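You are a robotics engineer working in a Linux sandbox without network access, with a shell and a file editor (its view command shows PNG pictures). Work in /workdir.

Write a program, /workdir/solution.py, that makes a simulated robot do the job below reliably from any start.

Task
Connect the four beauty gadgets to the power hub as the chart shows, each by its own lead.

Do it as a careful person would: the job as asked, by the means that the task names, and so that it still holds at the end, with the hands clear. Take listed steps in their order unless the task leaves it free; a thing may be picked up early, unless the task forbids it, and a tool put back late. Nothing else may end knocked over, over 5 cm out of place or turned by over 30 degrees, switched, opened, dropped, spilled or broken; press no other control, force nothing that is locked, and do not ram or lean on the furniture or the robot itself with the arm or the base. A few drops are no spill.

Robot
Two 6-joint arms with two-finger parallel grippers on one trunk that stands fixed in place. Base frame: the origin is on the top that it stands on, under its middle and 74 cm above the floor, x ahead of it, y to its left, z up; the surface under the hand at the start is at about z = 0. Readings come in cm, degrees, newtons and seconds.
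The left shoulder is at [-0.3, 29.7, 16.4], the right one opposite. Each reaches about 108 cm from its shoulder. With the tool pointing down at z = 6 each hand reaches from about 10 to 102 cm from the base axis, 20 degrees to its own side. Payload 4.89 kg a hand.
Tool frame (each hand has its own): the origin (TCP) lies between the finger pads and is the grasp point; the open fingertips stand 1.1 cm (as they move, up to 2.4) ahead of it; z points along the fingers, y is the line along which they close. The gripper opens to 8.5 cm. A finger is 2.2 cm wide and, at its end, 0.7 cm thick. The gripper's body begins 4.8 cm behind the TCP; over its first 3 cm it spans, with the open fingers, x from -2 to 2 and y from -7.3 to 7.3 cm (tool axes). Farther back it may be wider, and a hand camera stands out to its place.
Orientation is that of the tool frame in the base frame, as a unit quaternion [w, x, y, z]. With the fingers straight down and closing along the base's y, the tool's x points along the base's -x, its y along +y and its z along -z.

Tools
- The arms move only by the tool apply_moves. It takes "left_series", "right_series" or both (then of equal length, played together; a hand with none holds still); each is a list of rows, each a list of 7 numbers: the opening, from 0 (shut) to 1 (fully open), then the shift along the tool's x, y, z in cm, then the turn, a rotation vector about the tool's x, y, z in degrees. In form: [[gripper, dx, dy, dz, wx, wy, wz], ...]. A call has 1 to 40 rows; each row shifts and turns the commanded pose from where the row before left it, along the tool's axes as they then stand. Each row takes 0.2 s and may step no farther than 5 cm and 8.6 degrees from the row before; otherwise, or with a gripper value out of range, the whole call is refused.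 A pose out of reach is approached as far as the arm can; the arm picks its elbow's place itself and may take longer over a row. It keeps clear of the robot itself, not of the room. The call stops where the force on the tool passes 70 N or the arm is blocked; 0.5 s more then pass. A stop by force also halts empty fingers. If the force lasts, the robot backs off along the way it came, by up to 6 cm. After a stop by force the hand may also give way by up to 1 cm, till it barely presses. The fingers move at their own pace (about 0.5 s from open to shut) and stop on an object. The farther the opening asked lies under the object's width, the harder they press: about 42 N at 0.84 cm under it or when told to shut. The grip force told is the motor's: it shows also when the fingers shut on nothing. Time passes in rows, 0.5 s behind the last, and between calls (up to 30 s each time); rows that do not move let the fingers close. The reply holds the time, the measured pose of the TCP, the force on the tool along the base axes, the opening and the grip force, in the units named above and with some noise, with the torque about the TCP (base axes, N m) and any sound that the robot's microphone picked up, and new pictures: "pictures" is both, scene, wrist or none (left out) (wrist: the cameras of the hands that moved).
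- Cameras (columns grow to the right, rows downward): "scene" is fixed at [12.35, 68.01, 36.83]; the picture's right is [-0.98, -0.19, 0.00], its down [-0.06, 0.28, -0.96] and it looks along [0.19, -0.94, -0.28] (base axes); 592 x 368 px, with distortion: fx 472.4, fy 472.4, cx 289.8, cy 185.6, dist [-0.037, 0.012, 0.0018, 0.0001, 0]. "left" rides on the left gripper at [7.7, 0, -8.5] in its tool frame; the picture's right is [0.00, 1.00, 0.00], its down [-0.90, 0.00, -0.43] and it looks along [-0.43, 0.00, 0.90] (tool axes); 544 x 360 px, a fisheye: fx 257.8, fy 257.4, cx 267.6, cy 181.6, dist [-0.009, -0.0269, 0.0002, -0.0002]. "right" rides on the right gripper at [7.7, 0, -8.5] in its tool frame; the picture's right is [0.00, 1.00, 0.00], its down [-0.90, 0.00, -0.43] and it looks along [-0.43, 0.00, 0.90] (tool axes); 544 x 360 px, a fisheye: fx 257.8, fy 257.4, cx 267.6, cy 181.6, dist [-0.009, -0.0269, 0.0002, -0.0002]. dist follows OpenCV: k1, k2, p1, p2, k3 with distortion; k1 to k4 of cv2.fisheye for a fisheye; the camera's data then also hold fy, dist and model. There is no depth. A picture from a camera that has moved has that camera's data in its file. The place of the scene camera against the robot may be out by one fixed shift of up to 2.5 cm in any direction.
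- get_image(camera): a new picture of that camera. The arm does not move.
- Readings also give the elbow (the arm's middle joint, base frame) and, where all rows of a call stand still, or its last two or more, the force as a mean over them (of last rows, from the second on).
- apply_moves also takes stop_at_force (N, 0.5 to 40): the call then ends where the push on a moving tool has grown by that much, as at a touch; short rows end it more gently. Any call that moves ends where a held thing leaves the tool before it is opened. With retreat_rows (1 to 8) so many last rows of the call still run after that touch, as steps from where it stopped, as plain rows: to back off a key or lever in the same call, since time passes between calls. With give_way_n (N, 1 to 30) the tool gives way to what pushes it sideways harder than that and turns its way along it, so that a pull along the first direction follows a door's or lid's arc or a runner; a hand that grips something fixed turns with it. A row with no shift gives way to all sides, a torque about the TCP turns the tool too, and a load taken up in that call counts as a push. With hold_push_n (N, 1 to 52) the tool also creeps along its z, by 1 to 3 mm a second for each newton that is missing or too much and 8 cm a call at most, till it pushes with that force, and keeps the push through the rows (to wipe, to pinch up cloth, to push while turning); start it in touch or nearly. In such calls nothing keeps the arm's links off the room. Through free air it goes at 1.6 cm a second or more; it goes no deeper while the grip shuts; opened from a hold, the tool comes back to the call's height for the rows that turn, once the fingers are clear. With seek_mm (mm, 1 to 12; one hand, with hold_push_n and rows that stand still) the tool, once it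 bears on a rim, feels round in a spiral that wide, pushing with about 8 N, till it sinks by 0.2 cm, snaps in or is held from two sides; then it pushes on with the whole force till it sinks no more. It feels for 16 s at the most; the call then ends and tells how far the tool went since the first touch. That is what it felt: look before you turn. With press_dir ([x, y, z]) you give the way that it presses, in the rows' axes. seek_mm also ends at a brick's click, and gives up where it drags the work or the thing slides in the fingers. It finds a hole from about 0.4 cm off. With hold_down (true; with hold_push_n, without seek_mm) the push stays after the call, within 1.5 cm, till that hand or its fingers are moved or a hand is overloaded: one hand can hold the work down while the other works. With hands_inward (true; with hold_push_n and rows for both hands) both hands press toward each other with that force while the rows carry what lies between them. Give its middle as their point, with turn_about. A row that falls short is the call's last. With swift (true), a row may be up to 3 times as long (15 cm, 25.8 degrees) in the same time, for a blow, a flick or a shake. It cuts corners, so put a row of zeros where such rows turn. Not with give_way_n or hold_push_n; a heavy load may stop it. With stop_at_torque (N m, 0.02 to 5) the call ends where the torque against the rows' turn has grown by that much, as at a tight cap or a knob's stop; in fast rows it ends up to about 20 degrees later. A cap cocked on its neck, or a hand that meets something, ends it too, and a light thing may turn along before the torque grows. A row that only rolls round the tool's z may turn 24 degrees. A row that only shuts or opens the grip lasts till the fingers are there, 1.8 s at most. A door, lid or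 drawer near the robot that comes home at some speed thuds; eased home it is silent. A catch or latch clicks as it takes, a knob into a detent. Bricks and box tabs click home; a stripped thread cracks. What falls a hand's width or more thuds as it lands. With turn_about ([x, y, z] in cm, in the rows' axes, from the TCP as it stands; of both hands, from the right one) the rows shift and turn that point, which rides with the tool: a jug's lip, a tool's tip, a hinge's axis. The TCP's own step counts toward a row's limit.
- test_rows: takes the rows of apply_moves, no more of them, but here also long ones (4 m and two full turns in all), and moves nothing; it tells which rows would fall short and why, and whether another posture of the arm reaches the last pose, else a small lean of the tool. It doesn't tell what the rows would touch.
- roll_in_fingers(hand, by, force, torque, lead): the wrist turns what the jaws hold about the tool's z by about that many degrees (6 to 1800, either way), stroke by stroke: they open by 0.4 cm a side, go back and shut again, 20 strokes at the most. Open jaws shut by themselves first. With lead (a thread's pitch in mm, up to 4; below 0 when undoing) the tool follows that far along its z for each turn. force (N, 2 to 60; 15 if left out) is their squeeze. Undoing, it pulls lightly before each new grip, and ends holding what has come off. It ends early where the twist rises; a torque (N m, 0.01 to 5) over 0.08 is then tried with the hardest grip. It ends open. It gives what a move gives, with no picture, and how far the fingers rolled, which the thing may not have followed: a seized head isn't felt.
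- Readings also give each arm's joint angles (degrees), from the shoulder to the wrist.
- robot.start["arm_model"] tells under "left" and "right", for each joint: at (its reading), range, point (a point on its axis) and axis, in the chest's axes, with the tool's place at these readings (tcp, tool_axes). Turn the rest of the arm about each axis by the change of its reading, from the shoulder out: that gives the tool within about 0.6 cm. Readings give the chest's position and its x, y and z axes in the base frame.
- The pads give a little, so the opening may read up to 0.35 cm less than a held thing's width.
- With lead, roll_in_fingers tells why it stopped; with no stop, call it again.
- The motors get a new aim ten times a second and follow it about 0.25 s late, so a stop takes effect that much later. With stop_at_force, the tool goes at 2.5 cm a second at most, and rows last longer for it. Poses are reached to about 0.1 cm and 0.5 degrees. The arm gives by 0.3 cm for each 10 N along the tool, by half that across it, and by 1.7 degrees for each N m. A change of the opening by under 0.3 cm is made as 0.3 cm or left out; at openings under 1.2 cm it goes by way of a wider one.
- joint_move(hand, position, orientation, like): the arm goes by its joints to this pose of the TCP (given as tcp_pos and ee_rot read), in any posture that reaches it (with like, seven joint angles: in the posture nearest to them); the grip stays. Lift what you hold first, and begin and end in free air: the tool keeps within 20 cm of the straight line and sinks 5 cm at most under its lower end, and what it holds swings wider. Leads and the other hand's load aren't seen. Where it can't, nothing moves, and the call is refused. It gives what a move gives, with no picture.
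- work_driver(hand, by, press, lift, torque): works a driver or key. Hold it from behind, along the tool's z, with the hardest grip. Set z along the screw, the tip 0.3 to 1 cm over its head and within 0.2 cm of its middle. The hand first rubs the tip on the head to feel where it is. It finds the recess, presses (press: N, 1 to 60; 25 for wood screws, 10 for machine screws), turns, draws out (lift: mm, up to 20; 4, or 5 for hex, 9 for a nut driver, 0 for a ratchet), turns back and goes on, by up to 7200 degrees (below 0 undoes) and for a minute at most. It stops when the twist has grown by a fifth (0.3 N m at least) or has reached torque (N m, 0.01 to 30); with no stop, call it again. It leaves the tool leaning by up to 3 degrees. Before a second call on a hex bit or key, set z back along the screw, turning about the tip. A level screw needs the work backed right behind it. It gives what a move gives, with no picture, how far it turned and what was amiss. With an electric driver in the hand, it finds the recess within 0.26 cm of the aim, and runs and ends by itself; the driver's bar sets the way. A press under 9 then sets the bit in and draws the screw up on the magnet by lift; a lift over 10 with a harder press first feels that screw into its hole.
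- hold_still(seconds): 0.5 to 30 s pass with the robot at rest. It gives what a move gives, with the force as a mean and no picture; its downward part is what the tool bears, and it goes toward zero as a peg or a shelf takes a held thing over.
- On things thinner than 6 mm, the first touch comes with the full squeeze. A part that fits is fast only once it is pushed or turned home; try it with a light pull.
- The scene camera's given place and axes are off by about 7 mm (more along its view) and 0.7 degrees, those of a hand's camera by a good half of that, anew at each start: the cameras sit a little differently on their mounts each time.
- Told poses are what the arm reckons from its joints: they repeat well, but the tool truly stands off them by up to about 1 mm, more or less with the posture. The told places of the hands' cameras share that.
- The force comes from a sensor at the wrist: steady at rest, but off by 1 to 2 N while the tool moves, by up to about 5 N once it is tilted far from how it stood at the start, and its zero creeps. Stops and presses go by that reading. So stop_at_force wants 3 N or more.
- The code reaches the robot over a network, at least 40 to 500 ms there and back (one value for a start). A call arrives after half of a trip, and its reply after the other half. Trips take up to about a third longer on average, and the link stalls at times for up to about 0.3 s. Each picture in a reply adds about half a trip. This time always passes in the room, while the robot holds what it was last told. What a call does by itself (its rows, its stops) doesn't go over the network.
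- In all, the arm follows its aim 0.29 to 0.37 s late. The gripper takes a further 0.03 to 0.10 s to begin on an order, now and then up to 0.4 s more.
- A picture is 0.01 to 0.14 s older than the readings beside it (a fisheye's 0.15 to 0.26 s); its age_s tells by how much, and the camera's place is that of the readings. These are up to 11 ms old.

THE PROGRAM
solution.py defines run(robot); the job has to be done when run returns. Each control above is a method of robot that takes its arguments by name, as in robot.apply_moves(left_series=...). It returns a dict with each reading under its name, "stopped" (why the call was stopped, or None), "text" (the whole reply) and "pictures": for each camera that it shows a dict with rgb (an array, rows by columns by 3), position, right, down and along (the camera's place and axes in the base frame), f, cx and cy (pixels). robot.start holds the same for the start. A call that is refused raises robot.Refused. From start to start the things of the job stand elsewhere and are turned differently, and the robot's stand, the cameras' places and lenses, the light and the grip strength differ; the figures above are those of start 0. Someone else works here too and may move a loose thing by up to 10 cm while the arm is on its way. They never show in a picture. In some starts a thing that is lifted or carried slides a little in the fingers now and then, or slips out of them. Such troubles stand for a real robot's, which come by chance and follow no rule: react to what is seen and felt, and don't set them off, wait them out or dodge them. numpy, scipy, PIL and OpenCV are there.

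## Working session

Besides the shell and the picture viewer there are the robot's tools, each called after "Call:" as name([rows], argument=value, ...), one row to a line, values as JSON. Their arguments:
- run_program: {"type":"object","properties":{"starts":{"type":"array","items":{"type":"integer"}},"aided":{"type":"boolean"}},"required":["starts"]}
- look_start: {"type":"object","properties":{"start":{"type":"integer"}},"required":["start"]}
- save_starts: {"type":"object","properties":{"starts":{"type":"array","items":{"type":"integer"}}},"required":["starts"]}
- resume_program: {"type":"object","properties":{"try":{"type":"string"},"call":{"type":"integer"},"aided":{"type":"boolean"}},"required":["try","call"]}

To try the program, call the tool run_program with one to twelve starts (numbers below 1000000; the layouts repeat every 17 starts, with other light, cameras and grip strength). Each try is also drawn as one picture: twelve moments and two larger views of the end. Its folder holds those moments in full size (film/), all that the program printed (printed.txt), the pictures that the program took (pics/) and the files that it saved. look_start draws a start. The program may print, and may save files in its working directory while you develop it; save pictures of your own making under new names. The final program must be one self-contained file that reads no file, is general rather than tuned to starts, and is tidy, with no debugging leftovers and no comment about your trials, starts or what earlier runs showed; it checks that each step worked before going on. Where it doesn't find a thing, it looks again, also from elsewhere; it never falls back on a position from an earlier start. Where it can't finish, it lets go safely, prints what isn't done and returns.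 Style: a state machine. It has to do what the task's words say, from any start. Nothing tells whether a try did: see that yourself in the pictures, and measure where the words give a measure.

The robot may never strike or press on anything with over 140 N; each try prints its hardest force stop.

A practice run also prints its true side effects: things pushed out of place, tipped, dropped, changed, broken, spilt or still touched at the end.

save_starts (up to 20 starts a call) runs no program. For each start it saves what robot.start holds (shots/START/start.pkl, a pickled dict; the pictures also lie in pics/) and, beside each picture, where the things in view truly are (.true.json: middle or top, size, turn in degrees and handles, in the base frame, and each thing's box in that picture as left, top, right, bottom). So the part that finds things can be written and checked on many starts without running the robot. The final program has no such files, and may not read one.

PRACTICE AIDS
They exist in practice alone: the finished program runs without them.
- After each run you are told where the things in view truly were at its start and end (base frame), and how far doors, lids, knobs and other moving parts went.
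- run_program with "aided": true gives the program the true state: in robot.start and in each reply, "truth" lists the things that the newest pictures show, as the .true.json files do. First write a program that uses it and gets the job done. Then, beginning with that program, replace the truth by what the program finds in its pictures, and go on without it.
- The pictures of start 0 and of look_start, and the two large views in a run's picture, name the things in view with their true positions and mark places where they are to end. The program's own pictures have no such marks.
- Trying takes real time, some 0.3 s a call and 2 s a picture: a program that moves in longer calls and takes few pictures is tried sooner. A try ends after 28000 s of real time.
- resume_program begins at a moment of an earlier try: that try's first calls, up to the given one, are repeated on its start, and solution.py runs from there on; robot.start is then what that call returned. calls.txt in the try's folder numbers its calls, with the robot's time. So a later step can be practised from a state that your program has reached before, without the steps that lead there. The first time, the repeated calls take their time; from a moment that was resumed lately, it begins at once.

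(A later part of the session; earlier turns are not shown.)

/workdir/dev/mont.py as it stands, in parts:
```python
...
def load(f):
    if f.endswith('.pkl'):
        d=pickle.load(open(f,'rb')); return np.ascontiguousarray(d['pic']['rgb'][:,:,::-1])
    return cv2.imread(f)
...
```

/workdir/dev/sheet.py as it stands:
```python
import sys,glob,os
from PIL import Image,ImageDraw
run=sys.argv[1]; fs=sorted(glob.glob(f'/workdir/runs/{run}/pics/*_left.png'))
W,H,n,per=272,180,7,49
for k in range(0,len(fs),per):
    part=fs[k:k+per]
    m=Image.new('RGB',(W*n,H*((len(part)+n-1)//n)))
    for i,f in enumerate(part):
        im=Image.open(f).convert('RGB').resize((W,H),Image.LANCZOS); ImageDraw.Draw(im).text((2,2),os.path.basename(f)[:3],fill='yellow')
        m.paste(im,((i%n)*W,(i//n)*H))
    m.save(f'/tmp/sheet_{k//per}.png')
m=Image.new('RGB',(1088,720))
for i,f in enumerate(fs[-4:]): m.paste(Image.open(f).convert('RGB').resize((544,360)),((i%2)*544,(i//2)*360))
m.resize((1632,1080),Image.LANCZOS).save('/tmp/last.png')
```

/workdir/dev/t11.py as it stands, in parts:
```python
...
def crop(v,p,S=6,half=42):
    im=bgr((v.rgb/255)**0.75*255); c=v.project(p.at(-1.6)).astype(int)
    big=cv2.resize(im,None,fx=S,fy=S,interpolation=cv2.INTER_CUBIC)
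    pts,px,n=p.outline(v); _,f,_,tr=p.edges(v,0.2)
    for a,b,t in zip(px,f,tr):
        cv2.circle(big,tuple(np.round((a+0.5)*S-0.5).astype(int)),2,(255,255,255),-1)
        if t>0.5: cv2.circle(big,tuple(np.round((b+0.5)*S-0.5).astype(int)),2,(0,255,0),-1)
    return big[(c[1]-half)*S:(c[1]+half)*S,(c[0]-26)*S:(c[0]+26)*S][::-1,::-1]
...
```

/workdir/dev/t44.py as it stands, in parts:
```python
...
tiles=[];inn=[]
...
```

View /tmp/sheet_0.png

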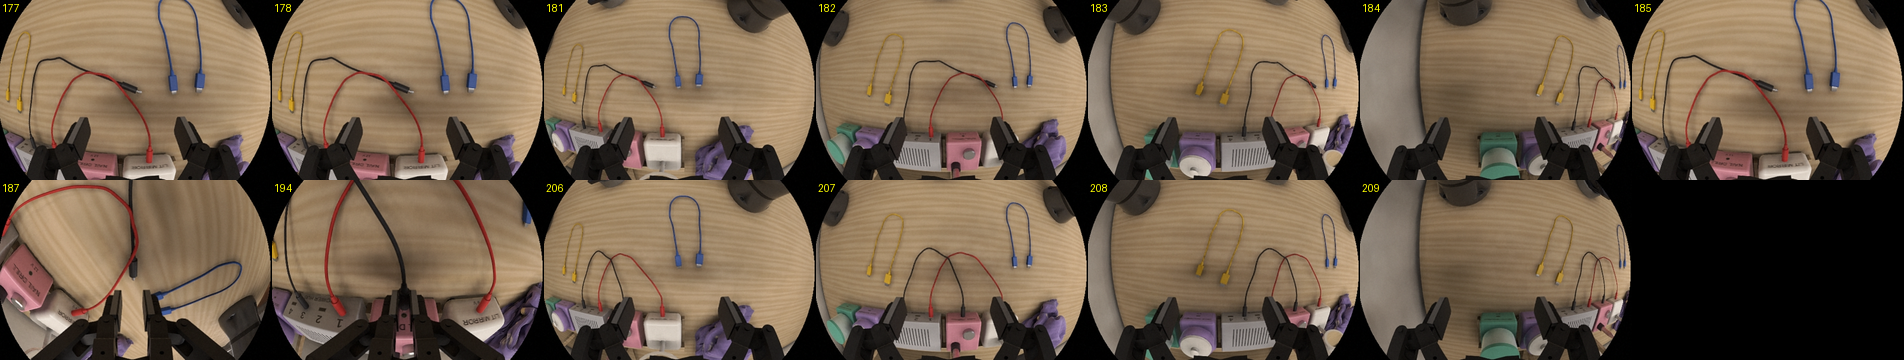

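Call:
run_program(starts=[306,308,309,310,312,314,315,316,317,318,319,322])

```text
start 306: the program ran to its end; ended at 572 s after 247 calls; force stops 0; side effects: none; picture: runs/037_start306/film.png
truly, at the start (base frame, cm): red lead middle [20.2, -3.4, 0.2]; red plug middle [31.1, -5.7, 0.6], turned -84.0 degrees; red plug middle [30.3, 1.1, 0.6], turned -84.0 degrees; blue lead middle [21.2, 10.3, 0.2]; blue plug middle [30.6, 16.0, 0.5], turned -77.0 degrees; blue plug middle [32.0, 9.4, 0.5], turned -77.0 degrees; black lead middle [21.9, -31.9, 0.2]; black plug middle [32.9, -31.5, 0.6], turned -70.0 degrees; black plug middle [30.6, -25.1, 0.6], turned -70.0 degrees; yellow lead middle [22.6, -18.0, 0.2]; yellow plug middle [32.8, -13.7, 0.5], turned -85.0 degrees; yellow plug middle [33.2, -20.5, 0.5], turned -85.0 degrees; brush washer middle [47.5, -33.0, 7.1], turned -90.0 degrees; wax warmer middle [47.5, -22.4, 6.3], turned -90.0 degrees; lit mirror middle [47.5, 15.8, 10.5], turned -90.0 degrees; nail drill middle [47.5, 5.2, 9.4], turned -90.0 degrees
truly, at the end (base frame, cm): red lead middle [31.7, 6.3, 1.4]; red plug middle [41.3, -3.0, 3.0], turned -91.0 degrees; red plug middle [41.3, 15.8, 3.0], turned -91.0 degrees; blue lead middle [31.7, -14.3, 2.2]; blue plug middle [41.2, -6.6, 3.0], turned -90.0 degrees; blue plug middle [41.1, -22.4, 3.0], turned -91.0 degrees; black lead middle [31.4, -3.0, 1.5]; black plug middle [41.3, -10.2, 3.0], turned -90.0 degrees; black plug middle [41.2, 5.2, 3.0], turned -90.0 degrees; yellow lead middle [31.8, -23.4, 1.5]; yellow plug middle [41.2, -13.9, 3.0], turned -90.0 degrees; yellow plug middle [41.1, -33.0, 3.0], turned -90.0 degrees; lit mirror middle [47.6,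 15.8, 10.5], turned -90.0 degrees; nail drill middle [47.6, 5.2, 9.4], turned -90.0 degrees; purple pyjama top middle [52.8, 34.7, 4.4], its own corners (two of the hem, then the upper outer ends) [[62.2, 35.5, 0.4], [51.8, 32.9, 0.2], [60.9, 47.6, 1.2], [59.7, 28.8, 0.1]], the middle of its top edge [41.8, 37.9, 0.4], 12% lying open; power hub middle [47.6, -8.5, 3.1], turned -90.0 degrees

start 308: the program ran to its end; ended at 889 s after 341 calls; force stops 0; side effects: none; picture: runs/037_start308/film.png
truly, at the start (base frame, cm): red lead middle [27.9, 3.3, 0.2]; red plug middle [38.3, -0.1, 0.6], turned -92.0 degrees; red plug middle [38.6, 6.7, 0.6], turned -92.0 degrees; blue lead middle [19.0, 10.0, 0.2]; blue plug middle [29.1, 14.4, 0.5], turned -85.0 degrees; blue plug middle [29.6, 7.7, 0.5], turned -85.0 degrees; black lead middle [25.2, -32.1, 0.2]; black plug middle [36.2, -33.0, 0.6], turned -77.0 degrees; black plug middle [34.7, -26.4, 0.6], turned -77.0 degrees; yellow lead middle [26.1, -15.0, 0.2]; yellow plug middle [36.0, -10.2, 0.5], turned -82.0 degrees; yellow plug middle [36.8, -17.0, 0.5], turned -82.0 degrees; lit mirror middle [47.5, 15.8, 10.5], turned -90.0 degrees; power hub middle [47.5, -8.5, 3.1], turned -90.0 degrees; nail drill middle [59.5, -4.2, 9.4], turned -91.0 degrees; brush washer middle [47.5, -33.0, 7.1], turned -90.0 degrees
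truly, at the end (base frame, cm): red lead middle [31.7, 6.2, 1.4]; red plug middle [41.3, -3.0, 3.0], turned -91.0 degrees; red plug middle [41.2, 15.8, 2.9], turned -89.0 degrees; blue lead middle [31.5, -13.9, 2.0]; blue plug middle [41.2, -6.6, 3.0], turned -90.0 degrees; blue plug middle [41.1, -22.4, 3.0], turned -90.0 degrees; black lead middle [31.4, -2.8, 1.4]; black plug middle [41.2, -10.2, 2.9], turned -91.0 degrees; black plug middle [41.2, 5.2, 2.9], turned -90.0 degrees; yellow lead middle [31.8, -23.4, 1.5]; yellow plug middle [41.2, -13.9, 3.0], turned -89.0 degrees; yellow plug middle [41.1, -33.0, 3.0], turned -90.0 degrees; lit mirror middle [47.6, 15.8, 10.5], turned -90.0 degrees; nail drill middle [47.6, 5.2, 9.4], turned -90.0 degrees; purple pyjama top middle [52.8, 34.7, 4.4], its own corners (two of the hem, then the upper outer ends) [[62.2, 35.5, 0.4], [51.8, 32.9, 0.2], [60.9, 47.6, 1.2], [59.7, 28.8, 0.1]], the middle of its top edge [41.8, 37.9, 0.4], 12% lying open; power hub middle [47.6, -8.4, 3.1], turned -90.0 degrees

start 309: the program ran to its end; ended at 745 s after 285 calls; force stops 0; side effects: none; picture: runs/037_start309/film.png
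truly, at the start (base frame, cm): red lead middle [26.8, -10.4, 0.3]; red plug middle [37.1, -14.5, 0.6], turned -94.0 degrees; red plug middle [37.6, -7.7, 0.6], turned -94.0 degrees; blue lead middle [20.5, 7.7, 0.2]; blue plug middle [28.5, 15.3, 0.5], turned -64.0 degrees; blue plug middle [31.3, 9.2, 0.5], turned -64.0 degrees; black lead middle [16.4, -25.6, 0.2]; black plug middle [26.8, -29.4, 0.6], turned -92.0 degrees; black plug middle [27.1, -22.6, 0.6], turned -92.0 degrees; yellow lead middle [20.1, -15.2, 0.2]; yellow plug middle [30.0, -10.2, 0.5], turned -81.0 degrees; yellow plug middle [30.9, -16.9, 0.5], turned -81.0 degrees; lit mirror middle [47.5, 15.8, 10.5], turned -90.0 degrees; nail drill middle [47.5, 5.2, 9.4], turned -90.0 degrees; brush washer middle [47.5, -33.0, 7.1], turned -90.0 degrees; purple pyjama top middle [52.8, 34.8, 4.4], its own corners (two of the hem, then the upper outer ends) [[62.2, 35.6, 0.4], [51.8, 32.9, 0.2], [60.9, 47.6, 1.2], [59.7, 28.8, 0.1]], the middle of its top edge [41.8, 37.9, 0.4], 12% lying open
truly, at the end (base frame, cm): red lead middle [31.7, 6.4, 1.3]; red plug middle [41.3, -3.1, 3.0], turned -91.0 degrees; red plug middle [41.2, 15.8, 2.9], turned -89.0 degrees; blue lead middle [31.5, -14.2, 1.9]; blue plug middle [41.2, -6.7, 3.0], turned -90.0 degrees; blue plug middle [41.1, -22.4, 3.0], turned -90.0 degrees; black lead middle [31.5, -2.4, 1.4]; black plug middle [41.3, -10.3, 3.0], turned -90.0 degrees; black plug middle [41.3, 5.2, 3.0], turned -90.0 degrees; yellow lead middle [31.8, -23.4, 1.5]; yellow plug middle [41.2, -13.9, 3.0], turned -90.0 degrees; yellow plug middle [41.1, -33.0, 3.0], turned -90.0 degrees; lit mirror middle [47.6, 15.8, 10.5], turned -90.0 degrees; nail drill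 middle [47.6, 5.2, 9.4], turned -90.0 degrees; purple pyjama top middle [52.8, 34.8, 4.4], its own corners (two of the hem, then the upper outer ends) [[62.2, 35.6, 0.4], [51.8, 32.9, 0.2], [60.9, 47.6, 1.2], [59.7, 28.8, 0.1]], the middle of its top edge [41.8, 37.9, 0.4], 12% lying open; power hub middle [47.6, -8.5, 3.1], turned -90.0 degrees

start 310: the program ran to its end; ended at 819 s after 309 calls; force stops 0; side effects: none; picture: runs/037_start310/film.png
truly, at the start (base frame, cm): red lead middle [26.5, -4.3, 0.5]; red plug middle [36.5, -8.9, 0.6], turned -94.0 degrees; red plug middle [37.0, -2.1, 0.6], turned -94.0 degrees; blue lead middle [16.4, 6.4, 0.2]; blue plug middle [27.4, 6.1, 0.5], turned -110.0 degrees; blue plug middle [25.0, -0.3, 0.5], turned -110.0 degrees; black lead middle [17.3, -26.4, 0.2]; black plug middle [27.5, -30.6, 0.6], turned -95.0 degrees; black plug middle [28.0, -23.8, 0.6], turned -95.0 degrees; yellow lead middle [26.4, -13.6, 0.2]; yellow plug middle [37.4, -14.0, 0.5], turned -110.0 degrees; yellow plug middle [35.0, -20.3, 0.5], turned -110.0 degrees; brush washer middle [47.5, -33.0, 7.1], turned -90.0 degrees; nail drill middle [47.5, 5.2, 9.4], turned -90.0 degrees; lit mirror middle [47.5, 15.8, 10.5], turned -90.0 degrees; power hub middle [47.5, -8.5, 3.1], turned -90.0 degrees
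truly, at the end (base frame, cm): red lead middle [31.8, 6.7, 1.4]; red plug middle [41.3, -3.1, 3.0], turned -90.0 degrees; red plug middle [41.3, 15.8, 3.0], turned -90.0 degrees; blue lead middle [31.5, -14.9, 2.1]; blue plug middle [41.2, -6.7, 3.0], turned -90.0 degrees; blue plug middle [41.1, -22.4, 3.0], turned -90.0 degrees; black lead middle [31.4, -2.7, 1.4]; black plug middle [41.3, -10.3, 3.0], turned -90.0 degrees; black plug middle [41.3, 5.2, 3.0], turned -90.0 degrees; yellow lead middle [31.8, -23.6, 1.5]; yellow plug middle [41.2, -13.9, 3.0], turned -90.0 degrees; yellow plug middle [41.1, -33.0, 3.0], turned -90.0 degrees; brush washer middle [47.6, -33.0, 7.1], turned -90.0 degrees; wax warmer middle [47.6, -22.4, 6.3], turned -90.0 degrees; power hub middle [47.6, -8.5, 3.1], turned -90.0 degrees

start 312: the program ran to its end; ended at 643 s after 263 calls; force stops 0; side effects: none; picture: runs/037_start312/film.png
truly, at the start (base frame, cm): red lead middle [21.2, -2.8, 0.2]; red plug middle [31.3, -7.3, 0.6], turned -96.0 degrees; red plug middle [32.0, -0.5, 0.6], turned -96.0 degrees; blue lead middle [26.7, 19.9, 0.2]; blue plug middle [37.7, 21.3, 0.5], turned -101.0 degrees; blue plug middle [36.3, 14.6, 0.5], turned -101.0 degrees; black lead middle [23.2, -34.4, 0.2]; black plug middle [34.2, -33.4, 0.6], turned -67.0 degrees; black plug middle [31.5, -27.2, 0.6], turned -67.0 degrees; yellow lead middle [21.9, -15.0, 0.2]; yellow plug middle [33.0, -15.4, 0.5], turned -110.0 degrees; yellow plug middle [30.5, -21.7, 0.5], turned -110.0 degrees; brush washer middle [47.5, -33.0, 7.1], turned -90.0 degrees; wax warmer middle [47.5, -22.4, 6.3], turned -90.0 degrees; nail drill middle [47.5, 5.2, 9.4], turned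 -90.0 degrees; lit mirror middle [47.5, 15.8, 10.5], turned -90.0 degrees
truly, at the end (base frame, cm): red lead middle [31.7, 6.3, 1.4]; red plug middle [41.3, -3.0, 3.0], turned -91.0 degrees; red plug middle [41.2, 15.8, 2.9], turned -90.0 degrees; blue lead middle [31.3, -14.4, 1.5]; blue plug middle [41.2, -6.7, 3.0], turned -90.0 degrees; blue plug middle [41.1, -22.4, 3.0], turned -90.0 degrees; black lead middle [31.4, -2.5, 1.5]; black plug middle [41.3, -10.2, 3.0], turned -90.0 degrees; black plug middle [41.3, 5.2, 3.0], turned -90.0 degrees; yellow lead middle [31.8, -23.4, 1.5]; yellow plug middle [41.3, -13.8, 3.0], turned -90.0 degrees; yellow plug middle [41.1, -33.0, 3.0], turned -90.0 degrees; lit mirror middle [47.6, 15.8, 10.5], turned -90.0 degrees; nail drill middle [47.6, 5.2, 9.4], turned -90.0 degrees; purple pyjama top middle [52.8, 34.8, 4.4], its own corners (two of the hem, then the upper outer ends) [[62.2, 35.6, 0.4], [51.8, 32.9, 0.2], [60.9, 47.6, 1.2], [59.7, 28.8, 0.1]], the middle of its top edge [41.8, 37.9, 0.4], 12% lying open; power hub middle [47.6, -8.4, 3.1], turned -90.0 degrees

start 314: the program ran to its end; ended at 660 s after 313 calls; force stops 0; side effects: none; picture: runs/037_start314/film.png
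truly, at the start (base frame, cm): red lead middle [24.0, 4.9, 0.2]; red plug middle [34.0, 0.2, 0.6], turned -97.0 degrees; red plug middle [34.9, 6.9, 0.6], turned -97.0 degrees; blue lead middle [13.9, 2.0, 0.3]; blue plug middle [24.5, 5.2, 0.5], turned -92.0 degrees; blue plug middle [24.2, -1.6, 0.5], turned -91.0 degrees; black lead middle [20.9, -25.9, 0.2]; black plug middle [30.5, -31.3, 0.6], turned -101.0 degrees; black plug middle [31.8, -24.6, 0.6], turned -101.0 degrees; yellow lead middle [26.2, -15.2, 0.2]; yellow plug middle [34.8, -8.3, 0.5], turned -69.0 degrees; yellow plug middle [37.1, -14.7, 0.5], turned -69.0 degrees; brush washer middle [47.5, -33.0, 7.1], turned -90.0 degrees; wax warmer middle [47.5, -22.4, 6.3], turned -90.0 degrees; lit mirror middle [47.5, 15.8, 10.5], turned -90.0 degrees; nail drill middle [47.5, 5.2, 9.4], turned -90.0 degrees
truly, at the end (base frame, cm): red lead middle [31.7, 6.3, 1.4]; red plug middle [41.2, -3.1, 3.0], turned -91.0 degrees; red plug middle [41.2, 15.8, 2.9], turned -89.0 degrees; blue lead middle [31.7, -14.3, 2.0]; blue plug middle [41.2, -6.7, 3.1], turned -90.0 degrees; blue plug middle [41.1, -22.4, 3.0], turned -91.0 degrees; black lead middle [31.4, -2.5, 1.3]; black plug middle [41.3, -10.3, 2.9], turned -90.0 degrees; black plug middle [41.3, 5.2, 3.0], turned -89.0 degrees; yellow lead middle [31.8, -23.6, 1.5]; yellow plug middle [41.2, -13.9, 3.0], turned -90.0 degrees; yellow plug middle [41.1, -33.0, 3.0], turned -90.0 degrees; power hub middle [47.6, -8.5, 3.1], turned -90.0 degrees; nail drill middle [47.6, 5.2, 9.4], turned -90.0 degrees; wax warmer middle [47.6, -22.4, 6.3], turned -90.0 degrees; lit mirror middle [47.6, 15.8, 10.5], turned -90.0 degrees

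start 315: the program ran to its end; ended at 753 s after 287 calls; force stops 0; side effects: none; picture: runs/037_start315/film.png
truly, at the start (base frame, cm): red lead middle [26.6, -9.6, 0.2]; red plug middle [36.8, -14.2, 0.6], turned -97.0 degrees; red plug middle [37.3, -7.4, 0.6], turned -99.0 degrees; blue lead middle [22.0, 11.3, 0.2]; blue plug middle [30.1, 18.8, 0.5], turned -65.0 degrees; blue plug middle [32.8, 12.6, 0.5], turned -65.0 degrees; black lead middle [26.3, -26.9, 0.2]; black plug middle [35.2, -33.5, 0.6], turned -109.0 degrees; black plug middle [37.4, -27.1, 0.6], turned -109.0 degrees; yellow lead middle [20.6, -9.8, 0.3]; yellow plug middle [31.7, -9.7, 0.5], turned -106.0 degrees; yellow plug middle [29.5, -16.0, 0.5], turned -105.0 degrees; brush washer middle [47.5, -33.0, 7.1], turned -90.0 degrees; wax warmer middle [47.5, -22.4, 6.3], turned -90.0 degrees; lit mirror middle [47.5, 15.8, 10.5], turned -90.0 degrees; nail drill middle [47.5, 5.2, 9.4], turned -90.0 degrees
truly, at the end (base frame, cm): red lead middle [31.7, 6.3, 1.3]; red plug middle [41.3, -3.1, 3.0], turned -91.0 degrees; red plug middle [41.2, 15.8, 3.0], turned -90.0 degrees; blue lead middle [31.4, -14.0, 1.9]; blue plug middle [41.2, -6.8, 3.0], turned -90.0 degrees; blue plug middle [41.1, -22.3, 3.0], turned -91.0 degrees; black lead middle [31.3, -2.6, 1.5]; black plug middle [41.2, -10.3, 3.0], turned -91.0 degrees; black plug middle [41.2, 5.2, 3.0], turned -89.0 degrees; yellow lead middle [31.8, -23.4, 1.4]; yellow plug middle [41.3, -14.0, 3.0], turned -90.0 degrees; yellow plug middle [41.1, -33.0, 3.0], turned -90.0 degrees; lit mirror middle [47.5, 15.8, 10.5], turned -90.0 degrees; nail drill middle [47.6, 5.3, 9.4], turned -90.0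 degrees; purple pyjama top middle [52.8, 34.8, 4.4], its own corners (two of the hem, then the upper outer ends) [[62.2, 35.6, 0.4], [51.8, 32.9, 0.2], [60.9, 47.6, 1.2], [59.7, 28.8, 0.1]], the middle of its top edge [41.8, 37.9, 0.4], 12% lying open; power hub middle [47.6, -8.5, 3.1], turned -90.0 degrees

start 316: the program ran to its end; ended at 712 s after 283 calls; force stops 0; side effects: none; picture: runs/037_start316/film.png
truly, at the start (base frame, cm): red lead middle [26.3, -6.7, 0.2]; red plug middle [37.0, -9.3, 0.6], turned -86.0 degrees; red plug middle [36.6, -2.5, 0.6], turned -86.0 degrees; blue lead middle [24.9, 22.9, 0.2]; blue plug middle [35.6, 20.2, 0.5], turned -122.0 degrees; blue plug middle [31.9, 14.5, 0.5], turned -122.0 degrees; black lead middle [23.2, -23.5, 0.2]; black plug middle [31.2, -31.4, 0.6], turned -121.0 degrees; black plug middle [33.8, -25.3, 0.6], turned -117.0 degrees; yellow lead middle [25.2, -13.3, 0.4]; yellow plug middle [36.5, -13.1, 0.5], turned -96.0 degrees; yellow plug middle [34.3, -18.4, 0.5], turned -103.0 degrees; brush washer middle [47.5, -33.0, 7.1], turned -90.0 degrees; wax warmer middle [47.5, -22.4, 6.3], turned -90.0 degrees; lit mirror middle [47.5, 15.8, 10.5], turned -90.0 degrees; nail drill middle [47.5, 5.2, 9.4], turned -90.0 degrees
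truly, at the end (base frame, cm): red lead middle [31.7, 6.3, 1.4]; red plug middle [41.3, -3.0, 3.0], turned -91.0 degrees; red plug middle [41.3, 15.8, 3.0], turned -90.0 degrees; blue lead middle [31.4, -14.2, 1.6]; blue plug middle [41.2, -6.6, 3.0], turned -89.0 degrees; blue plug middle [41.1, -22.4, 3.0], turned -90.0 degrees; black lead middle [31.4, -2.7, 1.3]; black plug middle [41.3, -10.2, 3.0], turned -90.0 degrees; black plug middle [41.2, 5.2, 2.9], turned -89.0 degrees; yellow lead middle [31.8, -23.3, 1.5]; yellow plug middle [41.3, -13.8, 3.0], turned -90.0 degrees; yellow plug middle [41.1, -33.0, 3.0], turned -90.0 degrees; lit mirror middle [47.6, 15.8, 10.5], turned -90.0 degrees; nail drill middle [47.6, 5.2, 9.4], turned -90.0 degrees; purple pyjama top middle [52.8, 34.8, 4.4], its own corners (two of the hem, then the upper outer ends) [[62.2, 35.6, 0.4], [51.8, 32.9, 0.2], [60.9, 47.6, 1.2], [59.7, 28.8, 0.1]], the middle of its top edge [41.8, 37.9, 0.4], 12% lying open; power hub middle [47.6, -8.4, 3.1], turned -90.0 degrees

start 317: the program ran to its end; ended at 721 s after 334 calls; force stops 0; side effects: none; picture: runs/037_start317/film.png
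truly, at the start (base frame, cm): red lead middle [19.3, -3.0, 0.2]; red plug middle [27.4, -10.6, 0.6], turned -115.0 degrees; red plug middle [30.2, -4.4, 0.6], turned -115.0 degrees; blue lead middle [7.5, -9.8, 0.2]; blue plug middle [16.5, -3.4, 0.5], turned -74.0 degrees; blue plug middle [18.4, -10.0, 0.5], turned -73.0 degrees; black lead middle [21.8, -29.1, 0.3]; black plug middle [29.2, -37.2, 0.6], turned -120.0 degrees; black plug middle [32.7, -31.3, 0.6], turned -120.0 degrees; yellow lead middle [16.5, -26.2, 0.3]; yellow plug middle [24.0, -18.1, 0.5], turned -61.0 degrees; yellow plug middle [27.2, -24.1, 0.5], turned -62.0 degrees; brush washer middle [41.7, -43.2, 7.1], turned -88.0 degrees; nail drill middle [42.5, -4.8, 9.4], turned -90.0 degrees; power hub middle [42.5, -18.5, 3.1], turned -90.0 degrees; lit mirror middle [42.5, 5.8, 10.5], turned -90.0 degrees
truly, at the end (base frame, cm): red lead middle [26.8, -3.7, 1.2]; red plug middle [36.3, -13.1, 3.0], turned -90.0 degrees; red plug middle [36.3, 5.8, 3.0], turned -90.0 degrees; blue lead middle [26.4, -24.6, 1.5]; blue plug middle [36.3, -16.7, 3.0], turned -90.0 degrees; blue plug middle [36.1, -32.4, 3.0], turned -90.0 degrees; black lead middle [26.4, -12.4, 1.4]; black plug middle [36.3, -20.3, 3.0], turned -90.0 degrees; black plug middle [36.3, -4.8, 2.9], turned -90.0 degrees; yellow lead middle [26.7, -33.5, 1.4]; yellow plug middle [36.0, -43.2, 2.9], turned -91.0 degrees; brush washer middle [42.5, -43.1, 7.1], turned -89.0 degrees; wax warmer middle [42.6, -32.4, 6.3], turned -90.0 degrees; power hub middle [42.6, -18.5, 3.1], turned -90.0 degrees; nail drill middle [42.6, -4.8, 9.4], turned -90.0 degrees

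start 318: the program ran to its end; ended at 961 s after 336 calls; force stops 0; side effects: none; picture: runs/037_start318/film.png
truly, at the start (base frame, cm): red lead middle [26.4, 2.4, 0.2]; red plug middle [36.9, -0.9, 0.6], turned -90.0 degrees; red plug middle [36.9, 5.9, 0.6], turned -90.0 degrees; blue lead middle [19.0, 15.3, 0.2]; blue plug middle [30.0, 16.2, 0.5], turned -103.0 degrees; blue plug middle [28.3, 9.6, 0.5], turned -103.0 degrees; black lead middle [27.0, -29.6, 0.2]; black plug middle [38.0, -30.6, 0.6], turned -77.0 degrees; black plug middle [36.5, -24.0, 0.6], turned -77.0 degrees; yellow lead middle [22.8, -13.3, 0.2]; yellow plug middle [33.3, -9.7, 0.5], turned -89.0 degrees; yellow plug middle [33.3, -16.5, 0.5], turned -89.0 degrees; lit mirror middle [59.8, 11.6, 10.5], turned -91.0 degrees; nail drill middle [47.5, 5.2, 9.4], turned -90.0 degrees; brush washer middle [47.5, -33.0, 7.1], turned -90.0 degrees; purple pyjama top middle [52.8, 34.8, 4.4], its own corners (two of the hem, then the upper outer ends) [[62.2, 35.6, 0.4], [51.8, 32.9, 0.2], [60.9, 47.6, 1.2], [59.7, 28.8, 0.1]], the middle of its top edge [41.8, 37.9, 0.4], 12% lying open
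truly, at the end (base frame, cm): red lead middle [31.8, 6.6, 1.4]; red plug middle [41.3, -3.1, 3.0], turned -91.0 degrees; red plug middle [41.2, 16.1, 3.0], turned -90.0 degrees; blue lead middle [31.4, -14.9, 1.9]; blue plug middle [41.2, -6.7, 3.0], turned -90.0 degrees; blue plug middle [41.1, -22.3, 3.0], turned -91.0 degrees; black lead middle [31.6, -2.6, 1.7]; black plug middle [41.3, -10.3, 3.0], turned -90.0 degrees; black plug middle [41.3, 5.2, 3.0], turned -90.0 degrees; yellow lead middle [31.8, -23.4, 1.4]; yellow plug middle [41.2, -13.9, 3.0], turned -90.0 degrees; yellow plug middle [41.1, -33.0, 3.0], turned -90.0 degrees; brush washer middle [47.6, -33.0, 7.1], turned -90.0 degrees; wax warmer middle [47.6, -22.4, 6.3], turned -90.0 degrees; power hub middle [47.6, -8.5, 3.1], turned -90.0 degrees

start 319: the program ran to its end; ended at 634 s after 253 calls; force stops 0; side effects: none; picture: runs/037_start319/film.png
truly, at the start (base frame, cm): red lead middle [25.6, -4.3, 0.2]; red plug middle [36.3, -7.0, 0.6], turned -86.0 degrees; red plug middle [35.8, -0.2, 0.6], turned -86.0 degrees; blue lead middle [15.3, 15.2, 0.2]; blue plug middle [25.9, 12.3, 0.5], turned -123.0 degrees; blue plug middle [22.1, 6.7, 0.5], turned -123.0 degrees; black lead middle [23.6, -36.1, 0.2]; black plug middle [34.6, -35.1, 0.6], turned -67.0 degrees; black plug middle [31.9, -28.8, 0.6], turned -67.0 degrees; yellow lead middle [24.5, -22.3, 0.2]; yellow plug middle [31.9, -14.1, 0.5], turned -61.0 degrees; yellow plug middle [35.2, -20.1, 0.5], turned -61.0 degrees; brush washer middle [47.5, -33.0, 7.1], turned -90.0 degrees; nail drill middle [47.5, 5.2, 9.4], turned -90.0 degrees; wax warmer middle [47.5, -22.4, 6.3], turned -90.0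 degrees; lit mirror middle [47.5, 15.8, 10.5], turned -90.0 degrees
truly, at the end (base frame, cm): red lead middle [31.8, 6.2, 1.6]; red plug middle [41.3, -3.1, 3.0], turned -90.0 degrees; red plug middle [41.2, 15.8, 2.9], turned -91.0 degrees; blue lead middle [31.3, -14.4, 1.5]; blue plug middle [41.2, -6.7, 3.0], turned -90.0 degrees; blue plug middle [41.1, -22.4, 2.9], turned -90.0 degrees; black lead middle [31.4, -2.3, 1.5]; black plug middle [41.3, -10.3, 3.0], turned -90.0 degrees; black plug middle [41.3, 5.2, 2.9], turned -90.0 degrees; yellow lead middle [31.8, -23.4, 1.4]; yellow plug middle [41.2, -13.9, 3.0], turned -90.0 degrees; yellow plug middle [41.1, -33.0, 2.9], turned -90.0 degrees; lit mirror middle [47.6, 15.8, 10.5], turned -90.0 degrees; nail drill middle [47.6, 5.2, 9.4], turned -90.0 degrees; purple pyjama top middle [52.8, 34.8, 4.4], its own corners (two of the hem, then the upper outer ends) [[62.2, 35.6, 0.4], [51.8, 32.9, 0.2], [60.9, 47.6, 1.2], [59.7, 28.8, 0.1]], the middle of its top edge [41.8, 37.9, 0.4], 12% lying open; power hub middle [47.6, -8.5, 3.1], turned -90.0 degrees

start 322: the program ran to its end; ended at 643 s after 244 calls; force stops 0; side effects: none; picture: runs/037_start322/film.png
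truly, at the start (base frame, cm): red lead middle [23.6, 3.7, 0.2]; red plug middle [33.6, -1.1, 0.6], turned -98.0 degrees; red plug middle [34.5, 5.7, 0.6], turned -98.0 degrees; blue lead middle [22.5, 12.8, 0.2]; blue plug middle [31.1, 19.7, 0.5], turned -69.0 degrees; blue plug middle [33.4, 13.3, 0.5], turned -69.0 degrees; black lead middle [22.3, -25.0, 0.2]; black plug middle [32.6, -28.9, 0.6], turned -93.0 degrees; black plug middle [32.9, -22.1, 0.6], turned -93.0 degrees; yellow lead middle [26.1, -16.8, 0.2]; yellow plug middle [35.5, -11.1, 0.5], turned -77.0 degrees; yellow plug middle [37.0, -17.7, 0.5], turned -77.0 degrees; brush washer middle [47.5, -33.0, 7.1], turned -90.0 degrees; wax warmer middle [47.5, -22.4, 6.3], turned -90.0 degrees; lit mirror middle [47.5, 15.8, 10.5], turned -90.0 degrees; nail drill middle [47.5, 5.2, 9.4], turned -90.0 degrees
truly, at the end (base frame, cm): red lead middle [31.7, 6.4, 1.4]; red plug middle [41.2, -3.0, 3.0], turned -91.0 degrees; red plug middle [41.3, 15.8, 3.0], turned -90.0 degrees; blue lead middle [31.6, -13.9, 2.0]; blue plug middle [41.2, -6.6, 3.0], turned -90.0 degrees; blue plug middle [41.1, -22.4, 3.0], turned -90.0 degrees; black lead middle [31.4, -2.5, 1.3]; black plug middle [41.3, -10.2, 3.0], turned -90.0 degrees; black plug middle [41.2, 5.3, 3.0], turned -90.0 degrees; yellow lead middle [31.8, -23.3, 1.5]; yellow plug middle [41.2, -13.9, 3.0], turned -90.0 degrees; yellow plug middle [41.1, -33.0, 3.0], turned -90.0 degrees; lit mirror middle [47.6, 15.8, 10.5], turned -90.0 degrees; nail drill middle [47.6, 5.2, 9.4], turned -90.0 degrees; purple pyjama top middle [52.8, 34.8, 4.4], its own corners (two of the hem, then the upper outer ends) [[62.2, 35.6, 0.4], [51.8, 32.9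, 0.2], [60.9, 47.6, 1.2], [59.7, 28.8, 0.1]], the middle of its top edge [41.8, 37.9, 0.4], 12% lying open; power hub middle [47.6, -8.4, 3.1], turned -90.0 degrees
```

```bash
cd /workdir; cat runs/037_*/printed.txt; for d in runs/037_*; do cmp $d/solution.py solution.py; done; python3 dev/sheet.py 037_start317; cat > dev/t46.py <<'E'
import glob,json
from PIL import Image,ImageDraw
rows=[]
for run in sorted(glob.glob('/workdir/runs/037_*')):
    seq='';tiles=[]
    for f in sorted(glob.glob(run+'/pics/*_left.json'))[4:]:
        p=json.load(open(f)); z=p['position'][2]; a=p['along'][2]
        k='A' if z<13.0 else 'P' if z<15.8 else 'c' if z<18.5 else 'd' if 21<z<23 and a<-0.9 else '.' if z>30 else 'f'
        seq+=k
        if k in 'AP':
            im=Image.open(f[:-4]+'png').convert('RGB').crop((212,150,332,300)).point(lambda v:min(255,int(v*1.3)))
            ImageDraw.Draw(im).text((2,2),run[-3:]+' '+k+f[-13:-10],fill='yellow'); tiles.append(im)
    print(run[-3:],'close',seq.count('c'),'align',seq.count('A'),'press',seq.count('P'),seq); rows.append(tiles)
m=Image.new('RGB',(120*max(map(len,rows)),150*len(rows)))
for j,r in enumerate(rows):
    for i,t in enumerate(r): m.paste(t,(120*i,150*j))
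m.save('/tmp/z.png'); print(m.size)
E
python3 dev/t46.py
```

```text
306 close 0 align 8 press 8 fff....d....dPAdPA....d....dPAdPA....dPAdPA....d.........dPAdPA....
308 close 0 align 8 press 10 ffff.f.f.ffff....d....dPAPdPAP....d....d....dPAdPA....d....dPAdPA....d....dPAdPA....
309 close 0 align 8 press 10 fff....d....d....dPAPdPA....d....d....dPAdPA....dPAdPAP....d....dPAdPA....
310 close 0 align 8 press 9 ffff.f.f.ffff....d....d....dPAdPA....d....dPAdPA....dPAdPA....d....dPAdP....dPA....
312 close 0 align 8 press 9 fff....d....d....dPAPdPA....d....dPAdPA....dPAdPA....d....dPAdPA....
314 close 0 align 8 press 11 fff....d....dPAdPAP....d....d....dPAdPA....dPAPdPA....d....dPAdP....dPA....d
315 close 0 align 8 press 10 fff....d....d....d....dPAdPA....d....dPAPdPAP....dPAdPA....d....dPAdPA....
316 close 0 align 8 press 9 fff....d....d....dPAdPA....d....dPAdPAP....dPAdPA....d....dPAdPA....
317 close 0 align 8 press 8 fff....d....d....d....dPAdPA....d....dPAdPA....dPAdPA....ddd...ddd....dPAdPA....
318 close 0 align 8 press 8 fffff.fffff.f.f.ffff....d....dPAdPA....d....d....dPAdPA....d....dPAdPA....d....dPAdPA....
319 close 0 align 8 press 8 fff....d....d....dPAdPA....d....dPAdPA....dPAdPA....d....dPAdPA....
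322 close 0 align 8 press 9 fff....d....dPAPdPA....d....dPAdPA....dPAdPA....d....dPAdPA....
(2280, 1800)
```

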